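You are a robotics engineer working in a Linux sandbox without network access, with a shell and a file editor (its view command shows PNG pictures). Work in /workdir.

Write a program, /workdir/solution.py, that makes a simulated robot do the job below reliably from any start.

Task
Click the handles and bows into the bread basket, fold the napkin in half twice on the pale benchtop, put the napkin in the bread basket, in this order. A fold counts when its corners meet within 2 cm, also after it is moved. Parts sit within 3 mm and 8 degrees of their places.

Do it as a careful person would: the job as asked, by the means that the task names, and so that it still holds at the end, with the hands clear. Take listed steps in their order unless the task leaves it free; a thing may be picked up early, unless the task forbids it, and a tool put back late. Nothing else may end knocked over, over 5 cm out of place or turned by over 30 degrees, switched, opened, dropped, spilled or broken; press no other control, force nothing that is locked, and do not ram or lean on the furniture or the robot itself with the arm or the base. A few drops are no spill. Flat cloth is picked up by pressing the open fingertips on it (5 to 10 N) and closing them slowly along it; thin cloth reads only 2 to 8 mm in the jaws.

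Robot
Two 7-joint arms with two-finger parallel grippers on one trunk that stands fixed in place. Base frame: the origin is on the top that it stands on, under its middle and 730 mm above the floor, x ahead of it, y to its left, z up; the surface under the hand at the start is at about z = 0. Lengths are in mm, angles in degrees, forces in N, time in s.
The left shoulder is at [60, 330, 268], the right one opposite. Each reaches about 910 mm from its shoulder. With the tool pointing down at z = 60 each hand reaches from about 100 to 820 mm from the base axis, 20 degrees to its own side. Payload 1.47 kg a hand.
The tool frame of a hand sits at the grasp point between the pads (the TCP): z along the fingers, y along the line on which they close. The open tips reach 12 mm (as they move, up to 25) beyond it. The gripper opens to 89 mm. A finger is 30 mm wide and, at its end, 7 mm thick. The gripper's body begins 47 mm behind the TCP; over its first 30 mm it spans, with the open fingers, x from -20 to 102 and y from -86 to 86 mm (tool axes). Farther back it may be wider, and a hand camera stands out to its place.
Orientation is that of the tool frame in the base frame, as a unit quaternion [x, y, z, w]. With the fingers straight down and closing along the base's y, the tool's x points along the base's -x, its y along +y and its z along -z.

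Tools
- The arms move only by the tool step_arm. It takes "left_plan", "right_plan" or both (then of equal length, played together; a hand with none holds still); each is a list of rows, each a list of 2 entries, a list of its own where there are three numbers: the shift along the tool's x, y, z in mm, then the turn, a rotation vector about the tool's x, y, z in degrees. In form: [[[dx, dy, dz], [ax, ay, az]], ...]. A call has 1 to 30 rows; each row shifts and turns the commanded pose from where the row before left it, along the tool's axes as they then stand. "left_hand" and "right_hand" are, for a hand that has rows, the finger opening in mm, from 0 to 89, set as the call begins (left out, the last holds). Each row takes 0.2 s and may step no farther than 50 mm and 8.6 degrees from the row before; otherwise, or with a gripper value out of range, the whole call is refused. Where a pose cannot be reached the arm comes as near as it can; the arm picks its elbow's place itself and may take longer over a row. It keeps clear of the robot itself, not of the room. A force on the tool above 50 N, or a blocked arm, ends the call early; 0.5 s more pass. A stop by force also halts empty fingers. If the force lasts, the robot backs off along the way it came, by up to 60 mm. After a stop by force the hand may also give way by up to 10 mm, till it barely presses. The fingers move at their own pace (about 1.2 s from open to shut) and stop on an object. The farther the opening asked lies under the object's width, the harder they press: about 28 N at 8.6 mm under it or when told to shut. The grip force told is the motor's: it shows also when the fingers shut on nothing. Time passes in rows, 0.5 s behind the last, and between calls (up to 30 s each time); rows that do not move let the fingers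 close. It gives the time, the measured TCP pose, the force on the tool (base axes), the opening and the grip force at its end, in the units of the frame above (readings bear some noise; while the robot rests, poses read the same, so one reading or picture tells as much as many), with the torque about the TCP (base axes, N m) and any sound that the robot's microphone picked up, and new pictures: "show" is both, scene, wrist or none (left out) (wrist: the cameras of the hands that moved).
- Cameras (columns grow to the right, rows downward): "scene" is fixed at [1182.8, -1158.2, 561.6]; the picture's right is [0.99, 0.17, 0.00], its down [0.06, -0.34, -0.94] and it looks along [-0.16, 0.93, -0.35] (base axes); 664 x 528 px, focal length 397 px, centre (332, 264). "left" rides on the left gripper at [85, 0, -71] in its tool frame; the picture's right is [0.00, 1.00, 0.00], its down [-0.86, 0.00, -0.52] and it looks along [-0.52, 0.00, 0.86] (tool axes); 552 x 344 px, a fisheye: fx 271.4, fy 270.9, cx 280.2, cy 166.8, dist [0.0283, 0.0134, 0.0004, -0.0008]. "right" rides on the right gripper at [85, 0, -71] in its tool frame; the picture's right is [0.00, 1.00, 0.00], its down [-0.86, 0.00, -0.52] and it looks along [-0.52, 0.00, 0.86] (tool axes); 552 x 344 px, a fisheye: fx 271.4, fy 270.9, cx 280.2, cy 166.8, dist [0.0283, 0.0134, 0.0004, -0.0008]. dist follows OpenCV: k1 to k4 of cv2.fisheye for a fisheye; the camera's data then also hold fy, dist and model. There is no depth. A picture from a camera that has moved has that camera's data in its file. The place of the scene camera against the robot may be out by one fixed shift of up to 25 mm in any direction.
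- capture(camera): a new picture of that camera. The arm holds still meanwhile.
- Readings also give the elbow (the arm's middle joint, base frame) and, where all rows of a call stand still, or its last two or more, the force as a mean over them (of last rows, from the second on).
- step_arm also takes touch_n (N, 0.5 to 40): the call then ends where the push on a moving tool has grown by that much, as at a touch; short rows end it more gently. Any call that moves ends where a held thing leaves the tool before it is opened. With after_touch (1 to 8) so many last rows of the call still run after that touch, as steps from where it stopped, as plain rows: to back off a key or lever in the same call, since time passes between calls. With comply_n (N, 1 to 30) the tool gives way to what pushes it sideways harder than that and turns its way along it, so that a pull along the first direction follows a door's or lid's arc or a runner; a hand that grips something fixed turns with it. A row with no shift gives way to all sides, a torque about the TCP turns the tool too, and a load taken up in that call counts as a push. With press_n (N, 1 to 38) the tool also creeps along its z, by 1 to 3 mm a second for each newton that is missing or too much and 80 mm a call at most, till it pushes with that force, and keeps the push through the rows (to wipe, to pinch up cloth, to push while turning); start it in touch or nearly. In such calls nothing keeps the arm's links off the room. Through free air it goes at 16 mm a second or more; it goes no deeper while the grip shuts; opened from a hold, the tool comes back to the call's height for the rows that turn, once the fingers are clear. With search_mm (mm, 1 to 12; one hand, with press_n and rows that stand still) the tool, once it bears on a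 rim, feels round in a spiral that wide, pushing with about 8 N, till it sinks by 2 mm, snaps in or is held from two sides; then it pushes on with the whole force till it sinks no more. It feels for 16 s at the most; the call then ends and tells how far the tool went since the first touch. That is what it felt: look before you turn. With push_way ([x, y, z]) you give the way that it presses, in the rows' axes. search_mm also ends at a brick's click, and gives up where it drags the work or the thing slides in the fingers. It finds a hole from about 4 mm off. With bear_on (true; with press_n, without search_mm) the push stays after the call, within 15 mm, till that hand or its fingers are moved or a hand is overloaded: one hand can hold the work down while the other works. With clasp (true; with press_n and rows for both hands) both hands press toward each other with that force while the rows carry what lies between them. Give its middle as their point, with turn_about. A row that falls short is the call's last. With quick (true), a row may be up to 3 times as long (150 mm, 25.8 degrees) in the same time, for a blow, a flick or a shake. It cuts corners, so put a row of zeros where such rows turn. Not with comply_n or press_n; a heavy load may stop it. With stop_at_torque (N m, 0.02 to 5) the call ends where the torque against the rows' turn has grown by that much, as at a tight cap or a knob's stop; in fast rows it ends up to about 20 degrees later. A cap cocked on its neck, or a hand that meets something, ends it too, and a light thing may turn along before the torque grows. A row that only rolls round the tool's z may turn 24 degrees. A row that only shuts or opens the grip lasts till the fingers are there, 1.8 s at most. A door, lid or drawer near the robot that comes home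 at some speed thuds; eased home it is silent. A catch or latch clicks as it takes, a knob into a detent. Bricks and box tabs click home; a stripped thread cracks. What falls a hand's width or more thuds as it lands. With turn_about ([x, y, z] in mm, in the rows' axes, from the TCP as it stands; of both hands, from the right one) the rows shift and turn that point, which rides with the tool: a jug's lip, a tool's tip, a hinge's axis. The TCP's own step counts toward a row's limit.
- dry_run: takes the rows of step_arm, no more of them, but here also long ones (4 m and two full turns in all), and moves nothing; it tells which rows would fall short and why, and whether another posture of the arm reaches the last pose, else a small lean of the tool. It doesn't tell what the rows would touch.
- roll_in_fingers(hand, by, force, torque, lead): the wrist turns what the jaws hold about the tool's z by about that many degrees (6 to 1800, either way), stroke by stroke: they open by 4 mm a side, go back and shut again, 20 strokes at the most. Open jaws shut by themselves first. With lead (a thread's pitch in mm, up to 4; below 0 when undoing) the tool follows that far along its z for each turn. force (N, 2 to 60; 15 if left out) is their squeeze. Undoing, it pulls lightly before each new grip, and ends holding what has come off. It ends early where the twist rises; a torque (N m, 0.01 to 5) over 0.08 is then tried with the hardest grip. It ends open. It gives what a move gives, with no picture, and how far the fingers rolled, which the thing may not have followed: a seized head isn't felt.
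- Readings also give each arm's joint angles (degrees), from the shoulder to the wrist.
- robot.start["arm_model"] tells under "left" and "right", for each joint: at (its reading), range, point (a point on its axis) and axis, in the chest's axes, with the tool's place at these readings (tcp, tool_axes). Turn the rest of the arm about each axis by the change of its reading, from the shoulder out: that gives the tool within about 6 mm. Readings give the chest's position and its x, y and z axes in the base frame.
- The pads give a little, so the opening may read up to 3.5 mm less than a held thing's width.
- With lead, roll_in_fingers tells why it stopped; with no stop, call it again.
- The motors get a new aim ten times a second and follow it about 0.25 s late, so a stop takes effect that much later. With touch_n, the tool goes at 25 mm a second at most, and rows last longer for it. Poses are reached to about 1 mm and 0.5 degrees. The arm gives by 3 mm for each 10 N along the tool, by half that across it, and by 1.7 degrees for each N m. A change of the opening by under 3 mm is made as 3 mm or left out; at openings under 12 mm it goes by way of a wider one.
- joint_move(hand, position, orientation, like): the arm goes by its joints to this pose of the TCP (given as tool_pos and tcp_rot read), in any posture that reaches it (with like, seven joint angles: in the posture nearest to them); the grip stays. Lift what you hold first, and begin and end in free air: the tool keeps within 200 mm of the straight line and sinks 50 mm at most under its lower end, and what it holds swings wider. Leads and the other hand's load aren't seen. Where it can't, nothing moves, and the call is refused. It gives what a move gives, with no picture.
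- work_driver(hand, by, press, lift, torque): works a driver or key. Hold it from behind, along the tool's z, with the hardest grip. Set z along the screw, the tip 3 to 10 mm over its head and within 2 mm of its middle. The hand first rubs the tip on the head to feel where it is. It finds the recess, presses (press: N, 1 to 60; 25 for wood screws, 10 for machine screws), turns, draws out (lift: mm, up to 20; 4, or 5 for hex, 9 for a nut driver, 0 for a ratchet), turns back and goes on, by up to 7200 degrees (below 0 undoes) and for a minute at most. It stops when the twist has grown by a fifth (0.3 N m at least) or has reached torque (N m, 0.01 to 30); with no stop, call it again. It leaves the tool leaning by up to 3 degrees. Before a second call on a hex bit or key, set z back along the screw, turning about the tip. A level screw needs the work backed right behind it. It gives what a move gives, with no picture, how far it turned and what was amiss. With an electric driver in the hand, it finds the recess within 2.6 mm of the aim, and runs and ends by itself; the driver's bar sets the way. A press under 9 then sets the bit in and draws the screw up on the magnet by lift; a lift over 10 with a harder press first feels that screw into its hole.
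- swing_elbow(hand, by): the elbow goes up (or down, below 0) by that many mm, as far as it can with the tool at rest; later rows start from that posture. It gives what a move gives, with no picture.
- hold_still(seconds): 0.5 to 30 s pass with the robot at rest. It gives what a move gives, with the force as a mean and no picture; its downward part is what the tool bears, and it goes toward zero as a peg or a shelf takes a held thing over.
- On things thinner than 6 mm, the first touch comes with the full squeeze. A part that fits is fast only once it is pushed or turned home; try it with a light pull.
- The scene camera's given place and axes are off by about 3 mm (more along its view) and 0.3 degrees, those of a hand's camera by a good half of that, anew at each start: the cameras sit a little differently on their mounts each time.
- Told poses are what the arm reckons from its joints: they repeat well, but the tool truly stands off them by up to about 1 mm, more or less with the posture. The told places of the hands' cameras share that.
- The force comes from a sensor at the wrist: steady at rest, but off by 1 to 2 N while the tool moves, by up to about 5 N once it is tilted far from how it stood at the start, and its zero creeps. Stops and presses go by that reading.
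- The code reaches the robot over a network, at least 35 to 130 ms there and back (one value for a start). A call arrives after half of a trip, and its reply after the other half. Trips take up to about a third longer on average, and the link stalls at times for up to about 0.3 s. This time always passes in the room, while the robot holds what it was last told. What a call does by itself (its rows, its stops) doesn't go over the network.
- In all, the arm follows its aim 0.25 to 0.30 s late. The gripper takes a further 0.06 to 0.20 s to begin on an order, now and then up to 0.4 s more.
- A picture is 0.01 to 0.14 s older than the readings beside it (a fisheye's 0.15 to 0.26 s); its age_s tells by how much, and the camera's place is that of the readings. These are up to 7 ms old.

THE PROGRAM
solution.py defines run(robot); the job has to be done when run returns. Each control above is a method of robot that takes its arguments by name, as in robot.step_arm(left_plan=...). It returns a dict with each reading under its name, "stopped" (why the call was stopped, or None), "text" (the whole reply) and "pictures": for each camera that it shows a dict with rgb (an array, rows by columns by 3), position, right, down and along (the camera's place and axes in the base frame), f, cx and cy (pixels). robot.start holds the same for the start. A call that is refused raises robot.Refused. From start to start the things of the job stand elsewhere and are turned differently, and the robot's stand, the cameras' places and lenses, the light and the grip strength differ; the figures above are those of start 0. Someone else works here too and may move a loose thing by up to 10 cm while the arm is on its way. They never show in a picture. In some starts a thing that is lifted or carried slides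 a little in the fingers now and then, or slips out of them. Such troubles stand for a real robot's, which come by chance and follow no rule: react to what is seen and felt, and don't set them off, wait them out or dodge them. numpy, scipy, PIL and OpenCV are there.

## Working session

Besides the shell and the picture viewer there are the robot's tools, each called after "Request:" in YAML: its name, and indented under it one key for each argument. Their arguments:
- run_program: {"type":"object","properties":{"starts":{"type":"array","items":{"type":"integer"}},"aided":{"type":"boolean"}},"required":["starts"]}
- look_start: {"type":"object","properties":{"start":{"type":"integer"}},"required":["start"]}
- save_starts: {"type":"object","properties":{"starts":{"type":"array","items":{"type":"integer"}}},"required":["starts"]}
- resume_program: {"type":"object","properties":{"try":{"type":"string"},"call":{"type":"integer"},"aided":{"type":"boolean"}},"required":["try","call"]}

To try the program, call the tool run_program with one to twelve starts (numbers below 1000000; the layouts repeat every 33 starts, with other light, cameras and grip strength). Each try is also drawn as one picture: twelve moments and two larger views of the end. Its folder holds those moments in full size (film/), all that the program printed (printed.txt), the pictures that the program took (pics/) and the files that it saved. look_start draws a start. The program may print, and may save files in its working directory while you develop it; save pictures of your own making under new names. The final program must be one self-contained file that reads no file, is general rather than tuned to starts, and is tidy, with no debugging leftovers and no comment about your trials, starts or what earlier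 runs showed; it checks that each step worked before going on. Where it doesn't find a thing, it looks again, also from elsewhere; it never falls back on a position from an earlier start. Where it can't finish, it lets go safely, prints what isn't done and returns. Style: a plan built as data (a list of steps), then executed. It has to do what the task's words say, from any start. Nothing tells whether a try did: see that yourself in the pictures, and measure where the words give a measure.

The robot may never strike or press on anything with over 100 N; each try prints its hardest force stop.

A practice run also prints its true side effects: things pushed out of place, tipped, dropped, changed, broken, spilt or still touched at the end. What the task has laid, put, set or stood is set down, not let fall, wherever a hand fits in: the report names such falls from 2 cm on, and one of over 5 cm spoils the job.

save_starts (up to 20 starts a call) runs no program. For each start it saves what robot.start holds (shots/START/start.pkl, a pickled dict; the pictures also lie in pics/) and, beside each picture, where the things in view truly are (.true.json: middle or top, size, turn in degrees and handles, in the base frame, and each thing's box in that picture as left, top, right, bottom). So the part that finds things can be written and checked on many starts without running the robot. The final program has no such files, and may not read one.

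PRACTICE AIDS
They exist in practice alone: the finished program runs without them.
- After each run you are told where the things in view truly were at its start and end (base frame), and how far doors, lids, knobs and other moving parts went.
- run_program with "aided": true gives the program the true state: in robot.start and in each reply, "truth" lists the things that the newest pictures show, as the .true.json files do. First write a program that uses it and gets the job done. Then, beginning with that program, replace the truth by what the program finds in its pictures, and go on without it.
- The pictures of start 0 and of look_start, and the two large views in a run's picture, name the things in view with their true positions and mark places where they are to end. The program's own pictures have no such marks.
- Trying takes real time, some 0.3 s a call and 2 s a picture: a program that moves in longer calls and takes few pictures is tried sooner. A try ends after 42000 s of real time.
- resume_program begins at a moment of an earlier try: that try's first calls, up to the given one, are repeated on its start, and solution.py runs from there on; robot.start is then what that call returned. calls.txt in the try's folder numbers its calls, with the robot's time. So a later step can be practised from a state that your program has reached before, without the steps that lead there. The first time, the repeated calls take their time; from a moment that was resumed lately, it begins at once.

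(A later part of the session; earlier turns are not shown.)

```bash
cd /workdir && cat src/k_parts.py
```

```text
# ---------------------------------------------------------------- handling the handles and bows

MOST_LEAN = 63            # of the hand
MOST_SKEW = 3.5           # of a bow against the rim
SIDE_GRIP = Pose(np.array([0, 18, 12]), pointing(-90, 40))      # the hand, in the frame of a part that it takes up from its side
TIP_FACE = np.array([(x, y, tip_depth(0)) for x in range(-15, 16) for y in range(-7, 8)])      # of the shut fingers
SPOTS = np.mgrid[-14:14.1:0.5, -10:10.1:0.5].reshape(2, -1).T   # where holes may be, along and across the rim, against their seen place


def lying(kind, p, yaw, roll):
    """The pose of a part that lies on the bench."""
    R = turn([0, 0, yaw]) @ turn([roll, 0, 0])
    return Pose(at_height(p, 1.5 - (kind.shape @ R[2]).min()), R)


def both_ways(pose):
    """A part's pose and the one that looks the same."""
    return [pose, turned(pose, [0, 0, 180])]


def sinkage(grip, pose):
    """How much too low the hand is at a pose to keep off the bench, open or shut on a part."""
    points = np.vstack([hand_points(grip.opening), hand_points(grip.width)])
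    return (np.where(points[:, 2] > 0, 0.5, 10) - pose.to_base(points)[:, 2]).max()


def awkwardness(grip, pose, boxes, spare=1.2):
    """The cost of the hand's lean at a pose; endless where it has no room to spare, open or shut on a part."""
    lean = tilt(-pose.R[:, 2])
    if lean > MOST_LEAN or sinkage(grip, pose) > 0 or min(room(pose, opening, boxes) for opening in (grip.opening, grip.width)) < spare:
        return np.inf
    return (lean / 35) ** 2


def put_pose(grip, held, target, boxes, spare=1.2):
    """The cost and the pose with which a hand brings a part to a target, or as close above it as the bench lets it."""
    pose = target.carrying(held.inverse())
    drop = max(0, sinkage(grip, pose) + 0.1)
    pose = pose.shifted(drop * UP)
    return (drop / 5) ** 2 + awkwardness(grip, pose, boxes, spare) if drop < 14 else np.inf, pose


def grip_poses(grip, part):
    """The poses in which a hand can close on a part, with costs that rise as less of it lies squarely on the pads."""
    frames = [(part.R @ R, cost) for R, cost in grip.turns]
    first = frames[0][0]
    line = first[:, 0]
    askew = [(at_height(line, 0), FIRM)] + [(turn([0, 0, angle]) @ line, FIRM + 2) for angle in (20, -20)]
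    frames += [(bending(line, other) @ first, cost) for other, cost in askew if len(grip.turns) == 1 and unit(other) @ line < 0.99]
    tips = hand_points(grip.width)[:30]
    for (frame, more), flip, roll in itertools.product(frames, (0, 180), range(-grip.most_roll, grip.most_roll + 1, 10)):
        R = frame @ turn([0, 0, flip]) @ turn([roll, 0, 0]) @ pointing(90)
        across, _, along = (grip.face @ part.R.T @ R).T
        for aside, back in grip.holds if tilt(-R[:, 2]) < MOST_LEAN else ():
            share = np.mean((np.abs(across + aside) < 14) & (along < back - 1))
            pose = Pose(part.to_base(grip.point) - R @ [aside, 0, tip_depth(grip.width) - back], R)
            if share > 0.25 and part.to_own(pose.to_base(tips))[:, 2].max() < grip.under:
                yield more + 2 / share - 2 + (aside / 13) ** 4, pose


class PartsWork:
    """Takes the handles and bows to their seats and clicks them in."""

    def __init__(self, scene):
        self.scene, self.rig = scene, scene.rig
        self.arm = self.kind = self.grip = None      # the hand that holds a part, and how
        self.held = None                             # the part's pose in its tool frame
        self.firm = False                            # whether that grip is meant for the seat
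        self.laid = []                               # where a part was last let go
        self.failed = []                             # the arms and poses with which a move went wrong or was in vain
        self.misses = 0                              # of handles in the rack
        self.slants = []                             # of the present part against the fingers, each time that it was laid down again

    # ---- planning

    def strain(self, arm, pose, back=UP):
        """The cost of coming up to a pose; it is higher where that has gone wrong before."""
        start = pose.shifted(20 * back)
        failures = sum(one is arm and norm(other.p - pose.p) < 20 and norm(turn_of(other.R.T @ pose.R)) < 15 for one, other in self.failed)
        return arm.strain(start.lifted_to(LOW_TRAVEL_Z), start, pose) + 4 * failures if failures < 2 else np.inf

    def ways(self, grip, part, seat):
        """The costs of taking a part to its seat, or to some place on the bench; with the hand's poses on the way."""
        seated = [(0, target, self.rig.boxes) for target in both_ways(self.scene.basket.carrying(seat.place))]
        laid = [(8 + cost, target, ()) for roll, cost in seat.kind.rests.items() for target in both_ways(lying(seat.kind, part.p, 0, roll))]
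        best = {}
        for cost, pose in cheapest(grip_poses(grip, part)):
            held = pose.inverse().carrying(part)
            lean = awkwardness(grip, pose, self.rig.boxes) + sum(6 * (abs(slant - tilt(held.R[:, 2])) < 6) for slant in self.slants)
            for more, target, boxes in seated * int(cost < FIRM) + laid if np.isfinite(lean) else ():
                key = pose.R.tobytes(), target.R.tobytes(), bool(boxes)
                if tilt(-target.R @ held.R[2]) < MOST_LEAN and cost + lean + more < best.get(key, [np.inf])[0]:
                    putting, put = put_pose(grip, held, target, boxes)
                    option = cost + lean + more + putting, [pose, put] if boxes else [pose]
                    best[key] = min(best.get(key, option), option, key=lambda option: option[0])
        return best.values()

    def plan(self, part, seat):
        """The cost of the next move of a part, and how it is held, by which arm and at which poses."""
        def with_arms(poses):
            return [(sum(map(self.strain, (arm, arm), poses, (-poses[0].R[:, 2], UP))), (arm, poses)) for arm in self.rig.arms]

        self.scene.mark(without=part)
        for more, grip in zip(itertools.count(0, 50), seat.kind.grips):
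            for cost, (arm, poses) in best_first(self.ways(grip, part, seat), with_arms):
                return cost + more, grip, arm, poses
        return np.inf, None, None, None

    def put_pose(self, target):
        """The cost and the pose with which the hand brings the held part to a target."""
        rough = [put_pose(self.grip, self.held, pose, self.rig.boxes, spare=0.2) for pose in both_ways(target)]
        return next(best_first(rough, lambda pose: [(self.strain(self.arm, pose), pose)]), (np.inf, None))

    def seat_pose(self, seat):
        return self.put_pose(self.scene.basket.carrying(seat.place).shifted(2 * UP))[1] if self.firm else None

    def free_spots(self, *arms):
        """A few free places on the bench, well in from its edge, that suit some arms."""
        own = np.array([(u, depth, 0) for u in range(-520, 521, 40) for depth in range(120, 380, 40)])
        spots = self.rig.bench.to_base(own)
        free = np.min([box.distance(spots) for box in self.rig.boxes], 0)
        costs = sum((apart(spots, arm.base) / 100 - 4.7) ** 2 for arm in arms)
        costs += sum(np.maximum(0, 380 - apart(spots, arm.base)) / 30 for arm in self.rig.arms) ** 2
        costs += (np.maximum(0, 130 - free) / 30) ** 2 + (np.maximum(0, 220 - own[:, 1]) / 50) ** 2
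        chosen = []
        for spot in spots[np.argsort(costs + 1000 * (free < 55))]:
            if len(chosen) < 4 and all(apart(spot, other) > 90 for other in chosen):
                chosen.append(spot)
        return chosen

    def stages(self, seat):
        """Yields places, with the hand's poses, at which to lay the held part so that it can best go on to its seat."""
        kind, goals = seat.kind, both_ways(self.scene.basket.carrying(seat.place))
        taker = min(self.rig.arms, key=lambda arm: min(self.strain(arm, goal.carrying(SIDE_GRIP)) for goal in goals))

        def with_rests(place):
            return [(more + cost, (place[0], pose)) for roll, more in kind.rests.items()
                    for cost, pose in [self.put_pose(lying(kind, *place, roll))]]

        places = itertools.product(self.free_spots(self.arm, taker), range(0, 360, 30))
        rough = [(min(30, self.strain(taker, pose) + awkwardness(BY_LOOPS, pose, self.rig.boxes)), place)
                 for place in places for pose in [lying(kind, *place, 90).carrying(SIDE_GRIP).shifted(12 * UP)]]
        return (option for _, option in best_first(rough, with_rests))

    # ---- moves

    def approach(self, arm, pose, back, beyond=0, **options):
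        """Comes up to a pose against the way of back, feeling its way; gives how far short it stopped."""
        rig = self.rig
        start = pose.shifted(20 * back)
        if not rig.try_travel(arm, start, pose):
            self.failed += [(arm, pose)] * 2
            raise Setback(f"the {arm.name} arm can't get there")
        rig.reach(arm, start.lifted_to(max(start.p[2] + 10, 115)), **options)
        if not rig.glide(arm, start, stride=5, touch_n=6):
            rig.reach(arm, start)
            rig.glide(arm, pose.shifted(-beyond * back), stride=3, touch_n=3)
        return (arm.pose.p - pose.p) @ back

    def take(self, parts, seat):
        """Takes up the part that is easiest to get at, and gives its pose."""
        rig, kind = self.rig, seat.kind
        plans = cheapest((*self.plan(part, seat), part) for part in parts)
        if not plans:
            raise Setback(f"no hand gets at the {kind.name}" if parts else f"the {kind.name} is not where it was")
        _, grip, arm, (pose, *onward), part = plans[0]
        self.failed.append((arm, pose))
        if self.approach(arm, pose, -pose.R[:, 2], opening=grip.opening) > 4:
            raise Setback(f"the fingers met something on their way to the {kind.name}")
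        rig.wait(arm, 1, opening=0)
        self.arm, self.kind, self.grip, self.held, self.firm = arm, kind, grip, arm.pose.inverse().carrying(part), bool(onward)
        if not self.holds():
            self.release()
            raise Setback(f"the fingers missed the {kind.name}")
        self.failed.pop()
        arm.hang = 50 * (kind is HANDLE)
        rig.glide(arm, arm.pose.shifted(20 * UP), stride=5)
        rig.rise(arm)
        return part

    def holds(self):
        return self.arm is not None and 0.7 * self.grip.width < self.arm.opening < self.grip.width + 5

    def check_held(self):
        if not self.holds():
            self.rig.losses.append(at_height(self.arm.pose.p, 0))
            raise Setback(f"the {self.kind.name} has slipped")

    def measure(self):
        """Looks whether a bow has slid in the fingers; what the camera can tell is the part across its line of sight."""
        self.check_held()
        if self.grip is BY_LOOPS:
            tool, view = self.arm.pose, self.rig.see(self.arm)
            bow = tool.carrying(Pose(self.held.p * [1, 0, 1], self.held.R))
            sight = unit(bow.p - view.eye.p)
            shifts = np.array([0.7 * sight, tool.R[:, 1], 4 * np.cross(sight, tool.R[:, 1])])
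            bow, match = fit_bow([BowSight(view, bow.p, self.arm.opening)], bow, shifts, (2, 2, 2), 300, trust=6)
            self.held = tool.inverse().carrying(bow)
            self.firm &= match > 170

    def release(self):
        arm, opening, rig = self.arm, self.grip.opening, self.rig
        for _ in range(3):
            rig.wait(arm, 2, opening=opening)
            if arm.opening > opening - 4:
                break
        self.arm, arm.hang = None, 0
        rig.glide(arm, arm.pose.shifted(-25 * arm.pose.R[:, 2]), stride=8)
        rig.rise(arm)

    def lay(self, stages=()):
        """Sets what the hand holds down at the first of some places that it gets to, or else anyhow.

        A handle that hangs on the shut fingers is brought down aslant, so that it comes to lie."""
        arm = self.arm
        anyhow = ((spot, arm.easiest(spot + (30 + arm.hang) * UP, heading(spot - arm.base))) for spot in self.free_spots(arm))
        for place, pose in itertools.chain(itertools.islice(stages, 4), anyhow):
            with contextlib.suppress(Setback):
                self.approach(arm, pose, UP + 0.7 * at_height(pose.R[:, 1], 0) * (arm.opening <= 2), beyond=4 + arm.hang)
                break
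        else:
            raise Setback(f"there is no place to set the {self.kind.name} down")
        self.laid = [place] if arm.opening > 2 else []
        self.rig.losses += [place] * (arm.opening <= 2)
        self.failed.append((arm, pose))
        self.release()

    def insert(self, seat):
        """Brings the held part over its seat as that stands now, and feels its pegs into the holes."""
        arm, pose = self.arm, self.seat_pose(seat)
        if pose is not None:
            self.scene.find_seat(seat, arm, heading(pose.R[:, 1]) - 90)
            self.measure()
            pose = self.seat_pose(seat)
        if pose is None:
            raise Setback(f"the {arm.name} hand can't bring the {seat.name} to its seat")
        self.failed.append((arm, pose))
        self.rig.snapped = False
        self.feel_in(pose, seat)
        self.failed.pop()

    def feel_in(self, pose, seat):
        """Dabs the pegs on the rim where the holes are likeliest, till they sink in. Close to its hole, a peg's point dips a little."""
        rig, arm, axes = self.rig, self.arm, (self.scene.basket.R @ seat.place.R).T[:2]

        def dab(spot):
            rim = max(heights[-5:])
            hover = max(rim + 2.5, pose.p[2] + PEG_LENGTH)
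            rig.glide(arm, arm.pose.lifted_to(hover), pose.shifted(spot @ axes).lifted_to(hover), stride=10)
            rig.glide(arm, arm.pose.lifted_to(rim - 7), stride=2, touch_n=4)
            self.check_held()
            if rim - arm.pose.p[2] < 5:
                heights.append(arm.pose.p[2])
            return axes @ (arm.pose.p - pose.p), max(0, rim - arm.pose.p[2])

        self.approach(arm, pose.shifted(6 * axes[0]), UP, beyond=6)      # beside the holes, to feel how high the rim is
        self.check_held()
        heights, borne = [arm.pose.p[2]], [0]                            # borne: how far across it the rim has been felt
        odds = (1 + norm(2 * SPOTS / seat.kind.doubt) ** 2) ** -2
        for _ in range(seat.kind.dabs if heights[0] > pose.p[2] - 4 else 0):
            spot = SPOTS[odds.argmax()]
            at, dip = dab(spot)
            off = norm(SPOTS - at)
            if rig.snapped or dip >= 5 and min(borne) - 1.5 < at[1] < max(borne) + 1.5:
                return
            if dip < 5:
                odds *= 0.05 + np.exp(-(dip - 1.6 * np.maximum(0, 1.9 - off)) ** 2 / 0.7)
                odds *= 1 - 0.7 * (np.minimum(off, norm(SPOTS - spot)) < 0.7)
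                borne += [at[1]] * int(dip < 0.7)
            elif dab(at + [5, 0])[1] < 3:
                odds *= 0.002 + np.exp(-off ** 2)
                borne.append(at[1])
            else:                                                        # past the rim's edge
                odds *= 0.002 + (np.sign(at[1]) * (at[1] - SPOTS[:, 1]) > 7)
        self.firm = False
        raise Setback(f"the {seat.name} does not go into its holes")

    def press(self, arm, *pushes):
        """Pushes down till something clicks, giving way sideways so that it can't jam, and eases off again."""
        rig, down, height = self.rig, (-UP @ arm.pose.R).tolist(), arm.pose.p[2]
        for push in pushes:
            if not rig.snapped and arm.pose.p[2] > height - 10:
                rig.wait(arm, 10, press_n=push, comply_n=2, push_way=down)
        rig.wait(arm, 5, press_n=2, comply_n=1, push_way=down)

    def straighten(self, bow):
        """Shuts the fingers on the sides of a bow that stands in its hole, which turns it into line; tells whether a hand could."""
        self.scene.mark(without=bow)
        options = cheapest((awkwardness(BY_SIDES, pose, self.rig.boxes) + self.strain(arm, pose), arm, pose)
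                           for cost, pose in grip_poses(BY_SIDES, bow) if cost < FIRM for arm in self.rig.arms)
        for _, arm, pose in options[:1]:
            if self.approach(arm, pose, -pose.R[:, 2], opening=BY_SIDES.opening) < 4:
                self.rig.wait(arm, 3, opening=BY_SIDES.width - 4)
            self.arm, self.grip = arm, BY_SIDES
            self.release()
        return bool(options)

    def line_up(self, seat):
        """Makes sure that a bow stands straight in its hole, for once clicked it can't be turned; else it counts as loose."""
        scene = self.scene
        for allowed in (2, MOST_SKEW, MOST_SKEW):
            scene.find_basket()
            part = scene.basket.carrying(seat.place)
            skew = min((abs(wrap(heading(bow.R[:, 0]) - heading(part.R[:, 0]), 180)) for bow in scene.look_at_bows(part.p, 200)
                        if norm(bow.p - part.p) < 6 and tilt(bow.R[:, 2]) < 25), default=90)
            if skew < allowed or skew > 35 or not self.straighten(part):
                break
        if skew >= MOST_SKEW:
            scene.filled.remove(seat)
            self.laid = [part.p]
            raise Setback(f"the {seat.name} does not stand in line")

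    def press_home(self, seat):
        """Presses on a part that stands loosely in its seat, with the shut fingertips."""
        scene, rig = self.scene, self.rig
        if seat.kind is TWINE_BOW:
            self.line_up(seat)
        else:
            scene.find_basket()
        part = scene.basket.carrying(seat.place)
        scene.mark(without=part)
        top, yaw = part.p + seat.kind.shape[:, 2].max() * UP, heading(part.R[:, 0])
        options = []
        for arm, quarter in itertools.product(rig.arms, range(4)):
            R = arm.easiest(top + 25 * UP, yaw + 90 * quarter).R
            pose = Pose(top - np.average(TIP_FACE @ R.T, 0, np.exp(-2 * TIP_FACE @ R[2])), R)      # its lowest part goes on top
            options.append((self.strain(arm, pose) + tilt(-R[:, 2]) / 3 + np.where(room(pose, 0, rig.boxes) < 3, np.inf, 0), arm, pose))
        for _, arm, pose in cheapest(options)[:1]:
            short = self.approach(arm, pose, UP, beyond=6, opening=0)
            if -4 < short < 15:
                self.press(arm, 22, 38, 38)
            elif short < 0 and seat.kind is HANDLE:
                scene.filled.remove(seat)
                self.laid = [part.p]
            rig.rise(arm)

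    # ---- steps

    def fetch_handle(self, seat):
        scene = self.scene
        if not self.laid:
            scene.find_racked(arms=[self.plan(scene.board.carrying((scene.racked or RACK)[0]), seat)[2] or self.rig.arms[0]])
        if scene.racked and not self.laid:
            try:
                self.take([scene.board.carrying(scene.racked[0])], seat)
            except Setback:
                self.misses += 1
                if self.misses % 3 == 0:      # what hides its holes is no standing handle
                    scene.rack = [place for place in scene.rack if place is not scene.racked[0]]
                raise
            scene.racked.pop(0)
        else:
            places, racked, self.laid = self.laid + self.rig.losses[:3], scene.racked, []
            scene.racked = list(scene.rack)      # unless it is found elsewhere
            handle = scene.find_fallen_handle(*places)
            scene.racked = racked
            handle = self.take(both_ways(handle), seat)
            self.firm &= lies_flat(handle)      # only then is it seen well enough
            self.rig.losses.clear()

    def fetch_bow(self, seat):
        scene = self.scene
        if not self.laid:
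            scene.find_bows(*self.rig.losses[:3])
            self.laid = [min(scene.bows, key=lambda bow: self.plan(bow, seat)[0]).p]
        near = [bow for bow in scene.look_at_bows(self.laid.pop(), 200) if any(bow is loose for loose in scene.bows)]
        bow = self.take(near, seat)
        scene.bows = [other for other in scene.bows if other is not bow]

    def set_in(self, seat):
        """A part is set down and taken anew till it is held in a grip in which it can go into its seat."""
        for _ in range(4):
            if not self.holds():
                (self.fetch_handle if seat.kind is HANDLE else self.fetch_bow)(seat)
                self.scene.mark()
                self.measure()
            if self.seat_pose(seat) is not None:
                break
            self.slants.append(tilt(self.held.R[:, 2]))
            self.lay(self.stages(seat))
        else:
            raise Setback(f"no grip is found for the {seat.name}")
        self.insert(seat)
        self.slants = []
        if self.grip is BY_TOP:
            pose = self.arm.pose.shifted(-4 * UP)
            self.press(self.arm, 25)
            if not self.rig.snapped:      # it may have slid in the fingers instead of sinking in
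                self.feel_in(pose, seat)
        self.release()
        self.scene.filled.append(seat)

    def click_in(self, seat):
        if seat not in self.scene.filled:
            self.set_in(seat)
        if not self.rig.snapped:
            self.press_home(seat)
        self.scene.mark()

    def check_clicked(self, seat):
        if not self.rig.snapped:
            raise Setback(f"the {seat.name} has not clicked")

    def let_go(self):
        """Sets down whatever is between the fingers, and takes the hands up."""
        if self.arm is not None and (self.arm.opening > 2 or self.kind is HANDLE):      # a handle may hang on a finger
            self.lay()
        self.arm = None
        for arm in self.rig.arms:
            arm.hang = 0
            self.rig.rise(arm)

    def recover(self):
        """Goes on with a part that is still held well; else frees the hand and notes where the part went."""
        if self.holds():
            self.rig.rise(self.arm)
        else:
            self.let_go()
```

```bash
cd /workdir && cat src/a_head.py src/b_geom.py src/c_arm.py
```

```text
"""Clicks the handles and bows into the bread basket, folds the napkin twice and lays it in.

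Lengths are in mm, angles in degrees, forces in N; places are in the robot's base frame.
"""
import contextlib
import functools
import itertools
from typing import Callable, NamedTuple

import cv2
import numpy as np
from scipy import cluster, ndimage, optimize
from scipy.spatial.transform import Rotation

# ---------------------------------------------------------------- geometry

UP = np.array([0.0, 0.0, 1.0])


class Setback(Exception):
    """A try at a step went wrong; the step may be tried again."""


def unit(v):
    v = np.asarray(v, float)
    return v / (np.linalg.norm(v, axis=-1, keepdims=True) + 1e-12)


def norm(v):
    return np.linalg.norm(v, axis=-1)


def way(yaw):
    """The level unit vector of a heading."""
    return np.array([np.cos(np.radians(yaw)), np.sin(np.radians(yaw)), 0.0])


def heading(v):
    return float(np.degrees(np.arctan2(v[1], v[0])))


def wrap(angle, period=360.0):
    return (angle + period / 2) % period - period / 2


def at_height(p, z):
    return np.array([p[0], p[1], z], float)


def apart(a, b):
    """The level distance between points."""
    return norm(np.asarray(a)[..., :2] - np.asarray(b)[..., :2])


def turn(vector):
    """The matrix of a rotation vector in degrees."""
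    return cv2.Rodrigues(np.radians(np.asarray(vector, float)))[0]


def turn_of(matrix):
    return Rotation.from_matrix(matrix).as_rotvec(degrees=True)


def bending(one, other):
    """The least turn that takes one direction to another."""
    return Rotation.align_vectors([other], [one])[0].as_matrix()


def pointing(yaw, lean=0.0):
    """Tool axes with the fingers down, the camera looking toward yaw and the tips leaning that way."""
    return turn([0, 0, yaw]) @ turn([0, 180 - lean, 0])


class Pose(NamedTuple):
    p: np.ndarray
    R: np.ndarray

    def shifted(self, by):
        return Pose(self.p + by, self.R)

    def lifted_to(self, z):
        return Pose(at_height(self.p, z), self.R)

    def to_base(self, points):
        return self.p + np.asarray(points, float) @ self.R.T

    def to_own(self, points):
        return (np.asarray(points, float) - self.p) @ self.R

    def carrying(self, other):
        """The pose, in the base frame, of what has the pose other in this frame."""
        return Pose(self.to_base(other.p), self.R @ other.R)

    def inverse(self):
        return Pose(-self.p @ self.R, self.R.T)


def level(p, yaw):
    return Pose(np.asarray(p, float), turn([0, 0, yaw]))


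def turned(pose, vector):
    """The pose turned about its own axes."""
    return Pose(pose.p, pose.R @ turn(vector))


def tilt(vector):
    """The angle between a unit vector and the upright."""
    return float(np.degrees(np.arccos(np.clip(vector[2], -1, 1))))


def cheapest(options):
    """Options, given with their costs, in the order of these; without those of endless cost."""
    return sorted((option for option in options if np.isfinite(option[0])), key=lambda option: option[0])


def best_first(rough, refine):
    """Yields what refine makes of rough options, with the costs, cheapest first, refining no more than is needed."""
    rough, ready = cheapest(rough), []
    while rough or ready:
        if rough and (not ready or rough[0][0] + 2 < ready[0][0]):
            cost, option = rough.pop(0)
            ready = cheapest(ready + [(cost + more, refined) for more, refined in refine(option)])
        else:
            yield ready.pop(0)


# ---------------------------------------------------------------- arms

STILL = [[0, 0, 0], [0, 0, 0]]
WIDE = 89                 # the full opening
EMPTY = 0.6               # jaws that read less hold nothing
WRIST = 247               # from the TCP back to the wrist's last bend
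TRAVEL_Z = 190            # height of the TCP above which nothing on the bench is in the way
LOW_TRAVEL_Z = 150        # the same where the arm can't get that high
BENCH_DEPTH = 800
WALL_GAP = 90             # what joints keep from the wall behind the bench
CLUTTER = 560, 360        # the depth from which, and the height up to which, they keep off what stands along that wall
SIGHT = 18                # how far the middle of a hand's clear view leans from the fingers' way
PARK_YAW = {"left": -15, "right": 200}      # from the bench's length
DETOURS = [(0, 0), (25, 0), (-25, 0), (0, -20), (50, 0), (-50, 0)]      # of the first two joints, where the straight way isn't free
POST = np.array([[0, 0, 30, 55], [0, 0, 100, 55]] + [[-0.27 * z, 0, 100 + z, 45] for z in range(75, 500, 75)])
HAND = np.array([[0, 0, -110, 42], [0, 45, -65, 25], [0, -45, -65, 25], [78, 0, -80, 38], [0, 0, 0, 25]])


def between(*poses):
    """The poses with others put in between, so that no step is long."""
    steps = [poses[0]]
    for a, b in zip(poses, poses[1:]):
        spin = turn_of(a.R.T @ b.R)
        count = int(max(norm(b.p - a.p) / 130, norm(spin) / 50)) + 1
        steps += [Pose(a.p + (b.p - a.p) * i / count, a.R @ turn(spin * i / count)) for i in range(1, count)] + [b]
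    return steps


def gap(balls, others):
    """The least room between two sets of balls, given as rows of x, y, z and radius."""
    return (norm(balls[:, None, :3] - others[:, :3]) - balls[:, None, 3] - others[:, 3]).min()


def cylinder(radius, *heights):
    return np.array([radius * way(angle) + z * UP for angle in range(0, 360, 30) for z in heights])


def in_a_row(*shifts):
    return [(shift, 0) for shift in shifts]


def tip_depth(opening):
    """How far the fingertips reach beyond the TCP."""
    return float(np.interp(opening, [0, 15, 30, 45, 55, 70, 89], [24.6, 25.4, 25, 23.7, 22.1, 18.9, 12.6]))


@functools.cache
def hand_points(opening):
    """Points on the hand's outside in the tool frame, from the fingertips back to the wrist."""
    half, tip = opening / 2, tip_depth(opening)
    edge = [(15, half, tip), (15, half + 7.5, tip), (15, half + 7.5, tip - 8), (15, half + 8, tip - 16), (15, half + 9, tip - 26),
            (15, half + 12, tip - 37), (15, half + 19, tip - 46), (15, half + 28, tip - 58),
            (20, 56 + opening / 3, -47), (20, 25, -47), (20, 56 + opening / 3, -80)]
    fingers = [(x * a, y * b, z) for x, y, z in edge for a in (-1, -0.5, 0, 0.5, 1) for b in (-1, 1)]
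    camera = [(x, y, z) for x in (45, 60, 75, 90, 102) for y in (-22, 0, 22) for z in (-47, -90)]
    return np.vstack([fingers, camera, cylinder(42, -100, -125, -150, -175, -200)])


class Box(NamedTuple):
    pose: Pose
    half: tuple

    def distance(self, points):
        beyond = np.abs(self.pose.to_own(points)) - self.half
        return norm(np.maximum(beyond, 0)) + np.minimum(beyond.max(-1), 0)


def room(pose, opening, boxes):
    """How far the hand keeps from some boxes."""
    points = pose.to_base(hand_points(opening))
    return min((box.distance(points).min() for box in boxes if apart(box.pose.p, pose.p) < 400), default=np.inf)


class Arm:
    """The readings and the kinematics of one arm."""

    def __init__(self, rig, name, model, chest):
        self.rig, self.name, self.side = rig, name, 1 if name == "left" else -1
        self.parked = self.stays = False      # stays: it holds something where it is while the other arm works
        self.hang = 0                         # how far what it holds reaches below the fingertips
        self.mount = level([0, 0, 0], 0)      # where its camera truly sits, in the camera's told frame
        self.rest, self.limits = np.radians(model["at"]), np.radians(model["range"])
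        self.points, self.axes = chest.to_base(model["point"]), unit(model["axis"]) @ chest.R.T
        self.tool = chest.carrying(Pose(model["tcp"], Rotation.from_matrix(np.transpose(model["tool_axes"])).as_matrix()))
        self.base, self.sense = at_height(self.points[0], 0), np.sign(self.axes[0, 2])

    def read(self, what):
        return self.rig.reply[f"{self.name}_{what}"]

    @property
    def pose(self):
        return Pose(np.array(self.read("tool_pos")), Rotation.from_quat(self.read("tcp_rot")).as_matrix())

    @property
    def opening(self):
        return self.read("opening")

    @property
    def joints(self):
        return np.radians(self.read("joint angles"))

    @property
    def force(self):
        return np.array(self.rig.reply.get(f"{self.name}_mean force") or self.read("ft_force"))

    def chain(self, q):
        """The tool's pose and the joints' points and axes at these joint angles (radians)."""
        R, t, points, axes = np.eye(3), np.zeros(3), np.empty((7, 3)), np.empty((7, 3))
        for i, vector in enumerate(self.axes * (q - self.rest)[:, None]):
            points[i], axes[i] = R @ self.points[i] + t, R @ self.axes[i]
            R = R @ cv2.Rodrigues(vector)[0]
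            t = points[i] - R @ self.points[i]
        return Pose(t, R).carrying(self.tool), points, axes

    def balls(self, q):
        """Balls that stand for the arm, from its foot to its hand."""
        tool, points, _ = self.chain(q)
        shoulder, elbow, wrist = points[1], points[3], points[4]
        centres = [self.base + 40 * UP, self.base + 150 * UP, shoulder, (shoulder + elbow) / 2, elbow,
                   (2 * elbow + wrist) / 3, (elbow + 2 * wrist) / 3, wrist, points[6], *tool.to_base(HAND[:, :3])]
        return np.c_[centres, [78, 78, 100, 125, 110, 55, 55, 55, 55, *HAND[:, 3]]]

    def solve(self, pose, q):
        """The joint angles that lead from q to a pose; None where it is out of reach that way."""
        low, high = self.limits[:, 0] + 0.1, self.limits[:, 1] - 0.1
        low[3] = 0.72
        for _ in range(20):
            tool, points, axes = self.chain(q)
            error = np.r_[pose.p - tool.p, 200 * cv2.Rodrigues(pose.R @ tool.R.T)[0].ravel()]
            if np.abs(error).max() < 1:
                return q
            ease = np.array([1, 1, 0.3, 1, 1, 1, 1])
            for _ in range(2):
                J = np.vstack([np.cross(axes, tool.p - points).T, 200 * axes.T]) * ease
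                step = ease * (J.T @ np.linalg.solve(J @ J.T + 100 * np.eye(6), error))
                ease = ease * ~((q <= low) & (step < 0) | (q >= high) & (step > 0))
            q = np.clip(q + step / max(1, np.abs(step).max() / 0.6), low, high)
        return None

    def seeds(self, pose):
        """Rough postures for a pose, elbow up: the wrist as usual and, close by, turned over."""
        wrist = pose.p - WRIST * pose.R[:, 2] - self.base
        roll = heading(wrist) - heading(pose.R[:, 1]) - 90
        yield np.radians([self.sense * heading(wrist), 5, 0, 105, 0, 65, self.sense * wrap(roll)])
        for side in (1, -1) if norm(wrist[:2]) < 300 else ():
            yield np.radians([self.sense * heading(wrist), -20, 0, 150, 160 * side, -50,
                              self.sense * wrap(roll + 180) + 15 * side])

    def posture(self, *poses):
        """The strain of going through these poses in the easiest posture, and the joint angles at each."""
        best = np.inf, None
        for q in self.seeds(poses[0]):
            path, stops, least = [], [], 50
            for pose in between(*poses):
                q = self.solve(pose, q)
                least = min(least, -np.inf if q is None else self.rig.leeway(self, q))
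                if least < 0:
                    break
                path.append(q)
                stops += [q] * any(pose is given for given in poses)
            else:
                _, lift, swivel, elbow, twist, wrist, roll = np.degrees(path).T
                strain = ((np.minimum(0, lift + 45) / 15) ** 2 + (swivel / 50) ** 2 + ((elbow - 100) / 52) ** 4 + (twist / 100) ** 2
                          + (np.maximum(0, 35 - abs(wrist)) / 15) ** 2 + (roll / 135) ** 4).max() + ((50 - least) / 13) ** 2
                strain += self.rig.flip_cost * (wrist[0] < 0)
                if strain < best[0]:
                    best = strain, stops
        return best

    def strain(self, *poses):
        return self.posture(*poses)[0]

    def above(self, *poses):
        """The pose in free air from which the hand comes down to these poses."""
        overs = [poses[0].lifted_to(max(poses[0].p[2], z)) for z in (TRAVEL_Z + self.hang, TRAVEL_Z, LOW_TRAVEL_Z)]
        return next((over for over in overs if np.isfinite(self.strain(over, *poses))), overs[-1])

    def easiest(self, p, yaw):
        """The pose at a place with the tips leant outward or inward as far as eases the arm."""
        across = np.cross(unit(at_height(p, 0) - self.base), UP)
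        poses = {lean: Pose(p, turn(lean * across) @ pointing(yaw)) for lean in (0, 14, 28, 42, -14, -28)}
        return poses[min(poses, key=lambda lean: self.strain(poses[lean]) + (lean / 25) ** 2)]


class Rig:
    """Moves the two arms and keeps the newest readings."""

    def __init__(self, robot):
        self.robot, self.reply, self.bench = robot, robot.start, None
        self.boxes, self.snapped = [], False      # what stands on the bench; whether a click has been heard
        self.looks, self.vain_looks = [], []      # the targets and headings of this try's looks, and of those of failed tries
        self.flip_cost = 0                        # of turning a wrist over, which takes room from the other hand
        self.losses = []                          # the places under the hands when things left them, the latest first
        chest = Pose(np.array(robot.start["chest position"]), np.transpose(robot.start["chest axes"]))
        self.arms = [Arm(self, name, robot.start["arm_model"][name], chest) for name in ("left", "right")]

    def other(self, arm):
        return self.arms[1 - self.arms.index(arm)]

    def call(self, control, **args):
        try:
            self.reply = getattr(self.robot, control)(**args)
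        except self.robot.Refused as refusal:
            raise Setback(f"{control} was refused: {refusal}") from None
        self.snapped |= "heard: snap" in self.reply["text"]
        if "left the tool" in str(self.reply["stopped"]):
            self.losses[:0] = [at_height(arm.pose.p, 0) for arm in self.arms if not arm.parked]
        return self.reply

    def clearance(self, arm, q):
        """How far a posture keeps from the other arm as that stands."""
        other = self.other(arm)
        return gap(arm.balls(q)[2:], other.balls(other.joints)[2:])

    def leeway(self, arm, q):
        """How far a posture keeps from the other arm's foot; below zero also where it would touch anything else."""
        balls = arm.balls(q)
        _, depth, z = self.bench.to_own(balls[4:, :3]).T
        if depth.max() > BENCH_DEPTH - WALL_GAP or ((depth > CLUTTER[0]) & (z < CLUTTER[1])).any():
            return -1
        low = balls[4:9][balls[4:9, 2] - balls[4:9, 3] < 110]
        if len(low) and min([(low[:, 2] - low[:, 3]).min()] + [(box.distance(low[:, :3]) - low[:, 3]).min() for box in self.boxes]) < 15:
            return -1
        other = self.other(arm)
        if other.stays and self.clearance(arm, q) < 10:
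            return -1
        if gap(balls[4:], POST) < 0 or gap(balls[7:], balls[:3]) < -10:
            return -1
        return gap(balls[4:], balls[:3] + np.r_[other.base - arm.base, 0])

    def strain(self, paths):
        """The strain of taking one arm or both along their poses, in step."""
        total, shapes = 0, []
        for arm, poses in paths.items():
            strain, stops = arm.posture(*poses)
            if stops is None:
                return np.inf
            total += strain
            shapes.append([arm.balls(q) for q in stops])
        least = min(map(gap, *shapes)) if len(shapes) == 2 else np.inf
        return total + (max(0, 25 - least) / 15) ** 2 if least > -5 else np.inf

    def rows(self, paths, stride, swing):
        """The rows that take each arm along its poses, all arms in step."""
        plans = {arm: [] for arm in paths}
        now = {arm: arm.pose for arm in paths}
        for goals in zip(*paths.values()):
            legs = {arm: (goal.p - now[arm].p, turn_of(now[arm].R.T @ goal.R)) for arm, goal in zip(paths, goals)}
            count = max(int(max(norm(shift) / stride, norm(spin) / swing)) + 1 for shift, spin in legs.values())
            for (arm, (shift, spin)), goal in zip(legs.items(), goals):
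                for i in range(count):
                    own = shift @ now[arm].R @ turn(spin * i / count)
                    plans[arm].append([(own / count).tolist(), (spin / count).tolist()])
                now[arm] = goal
        return plans

    def play(self, plans, opening=None, **options):
        """Runs rows; tells why they were stopped, if they were."""
        for first in range(0, max(map(len, plans.values())), 30):
            args = {f"{arm.name}_plan": rows[first:first + 30] for arm, rows in plans.items()}
            if opening is not None:
                args.update({f"{arm.name}_hand": float(opening) for arm in plans})
            for arm in plans:
                arm.parked = False
            if self.call("step_arm", **args, **options)["stopped"]:
                break
        return self.reply["stopped"]

    def glide_all(self, paths, stride=35, swing=8, **options):
        plans = self.rows(paths, stride, swing)
        return self.play({arm: rows + [STILL] for arm, rows in plans.items()}, **options)

    def glide(self, arm, *poses, **options):
        return self.glide_all({arm: poses}, **options)

    def reach(self, arm, *poses, **options):
        """Glides through free air and makes sure that the tool arrives."""
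        stopped = self.glide(arm, *poses, **options)
        if not stopped and norm(arm.pose.p - poses[-1].p) > 1.2:
            stopped = self.glide(arm, poses[-1])
        if stopped or norm(arm.pose.p - poses[-1].p) > 5:
            raise Setback(f"the {arm.name} hand did not get to its place: {stopped or 'out of reach'}")

    def wait(self, arm, rows=1, **options):
        return self.play({arm: [STILL] * rows}, **options)

    def can_glide(self, paths):
        plans = self.rows(paths, 4000, 360)
        text = self.robot.dry_run(**{f"{arm.name}_plan": rows for arm, rows in plans.items()})["text"]
        return "fall short" not in text

    def rise(self, arm):
        """Takes the hand straight up, clear of all that stands on the bench."""
        if arm.pose.p[2] < LOW_TRAVEL_Z - 5:
            self.glide(arm, arm.above(arm.pose))

    def swing_to(self, arm, pose, *onward):
        """Goes by the joints to a pose in free air, in a posture that suits the onward poses too."""
        stops = arm.posture(pose, *onward)[1]
        if stops is None or self.clearance(arm, stops[0]) < min(-10, self.clearance(arm, arm.joints)):
            raise Setback(f"the {arm.name} hand can't reach {pose.p.round()}")
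        self.rise(arm)
        arm.parked = False
        if arm.opening > EMPTY and arm.read("gripper_force") > 5:
            self.swing_in(arm, stops[0])
        for _ in range(6):
            if self.swing(arm, pose, stops[0]) or not any(self.swing(arm, arm.chain(q)[0], q) for q in self.stopovers(arm, stops[0])):
                break
        if norm(arm.pose.p - pose.p) > 10:
            raise Setback(f"the {arm.name} arm finds no way to {pose.p.round()}")

    def swing(self, arm, pose, q):
        """One move by the joints; tells whether the way was free and the robot took it on."""
        if min(self.clearance(arm, step) for step in np.linspace(arm.joints, q, 12)[1:]) < min(-10, self.clearance(arm, arm.joints)):
            return False
        try:
            self.call("joint_move", hand=arm.name, position=pose.p.tolist(),
                      orientation=Rotation.from_matrix(pose.R).as_quat().tolist(), like=np.degrees(q).tolist())
        except Setback:
            return False
        if self.reply["stopped"]:
            raise Setback(f"the {arm.name} arm was held up: {self.reply['stopped']}")
        return True

    def swing_in(self, arm, goal):
        """Goes part of the way to a goal inside the arc that leads there, so that nothing is carried along the bench's edge."""
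        q = min(np.linspace(arm.joints, goal, 9)[2:-2], key=lambda q: self.bench.to_own(arm.chain(q)[0].p)[1])
        tool = arm.chain(q)[0]
        for short in np.array([220, 180, 140]) - self.bench.to_own(tool.p)[1]:
            pose = tool.shifted(short * self.bench.R[:, 1])
            stop = arm.solve(pose, q) if short > 40 and apart(tool.p, arm.pose.p) > 60 else None
            if stop is not None and self.leeway(arm, stop) > 20 and self.swing(arm, pose, stop):
                return

    def stopovers(self, arm, goal):
        """Yields postures, safe to go to, on the way to a goal; first those from which the rest of the way is free too."""
        start = arm.joints
        least = min(0, self.clearance(arm, start), self.clearance(arm, goal) - 1)

        def free(a, b):
            return np.abs(b - a).max() > 0.2 and all(self.leeway(arm, q) > 0 and arm.chain(q)[0].p[2] > LOW_TRAVEL_Z - 10
                                                     and self.clearance(arm, q) > least for q in np.linspace(a, b, 9)[1:])

        partway = [start + share * (goal - start) * np.isin(range(7), joints)
                   for joints, share in itertools.product(([5], [4, 6], [0, 1, 2, 3], range(7)), (1, 0.5))]
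        aside = [q + np.radians(np.pad(detour, (0, 5))) for detour in DETOURS for q in partway]
        yield from (q for q in aside if free(start, q) and free(q, goal))
        yield from (q for q in partway if free(start, q))

    def park(self, arm):
        """Swings the arm out along the bench, away from the work."""
        if not arm.parked and not arm.stays:
            yaw = heading(self.bench.R[:, 0]) + PARK_YAW[arm.name]
            pose = Pose(arm.base + 590 * way(yaw) + 280 * UP, pointing(yaw + 180))
            try:
                self.swing_to(arm, pose)
            except Setback:
                self.draw_apart()
                self.swing_to(arm, pose)
            arm.parked = True

    def draw_apart(self):
        """Glides each free hand a little way up and off the other arm."""
        for arm in self.arms:
            poses = [arm.pose.shifted(130 * way(yaw) + 50 * UP) for yaw in range(0, 360, 45)]
            ends = [(pose, arm.solve(pose, arm.joints)) for pose in poses if not arm.stays and not arm.parked]
            for _, pose in cheapest((-self.clearance(arm, q), pose) for pose, q in ends if q is not None and self.leeway(arm, q) > 0)[:1]:
                self.rise(arm)
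                self.glide(arm, pose.lifted_to(max(pose.p[2], arm.pose.p[2])))

    def travel(self, arm, *poses):
        """Brings the hand over the first of some poses, at a height where it touches nothing."""
        self.park(self.other(arm))
        self.swing_to(arm, arm.above(*poses), *poses)

    def try_travel(self, arm, *poses, onward=()):
        """Travels, if the arm can and then also gets through the poses; tells whether it did."""
        try:
            self.park(self.other(arm))
            stays, self.other(arm).stays = self.other(arm).stays, False
            try:
                self.swing_to(arm, arm.above(*poses), *poses, *onward)
            finally:
                self.other(arm).stays = stays
        except Setback:
            return False
        return self.can_glide({arm: poses})

    def begin_try(self, again):
        """After a setback, things are looked at from other sides than before."""
        self.looks, self.vain_looks = [], (self.vain_looks + self.looks) * again

    def see(self, arm):
        return View(self.robot.capture(camera=arm.name)["pictures"][arm.name], arm.opening, arm.mount)

    def look(self, target, distance, shifts=((0, 0),), arms=None, yaws=range(0, 360, 30)):
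        """Views of a target from the easiest pose, with the camera shifted sideways and ahead by each of some amounts."""
        options = []
        for arm, yaw, slant in itertools.product(arms or self.arms, yaws, (0, 15, 30, 45)):
            R = pointing(yaw, slant - SIGHT)
            eye = target + distance * (np.cos(np.radians(slant)) * UP - np.sin(np.radians(slant)) * way(yaw))
            poses = [Pose(eye - R @ CAMERA.p + aside * R[:, 1] + ahead * way(yaw), R) for aside, ahead in shifts]
            if min(room(pose, 0, self.boxes) for pose in poses) < 20:
                continue
            moving = 0.3 * (arm.parked and not self.other(arm).parked) + norm(turn_of(arm.pose.R.T @ R)) / 600
            stale = sum(apart(p, target) < 40 and abs(wrap(yaw - tried)) < 50 for p, tried in self.vain_looks)
            options.append((arm.strain(*poses) + (slant / 22) ** 2 + moving + 3 * stale, arm, yaw, poses))
        for _, arm, yaw, poses in cheapest(options)[:6]:
            with contextlib.suppress(Setback):
                self.travel(arm, *poses)
                self.looks.append((target, yaw))
                views = []
                for pose in poses:
                    self.reach(arm, pose, opening=0)
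                    views.append(self.see(arm))
                return views
        raise Setback(f"no hand can look at {target.round()}")
```

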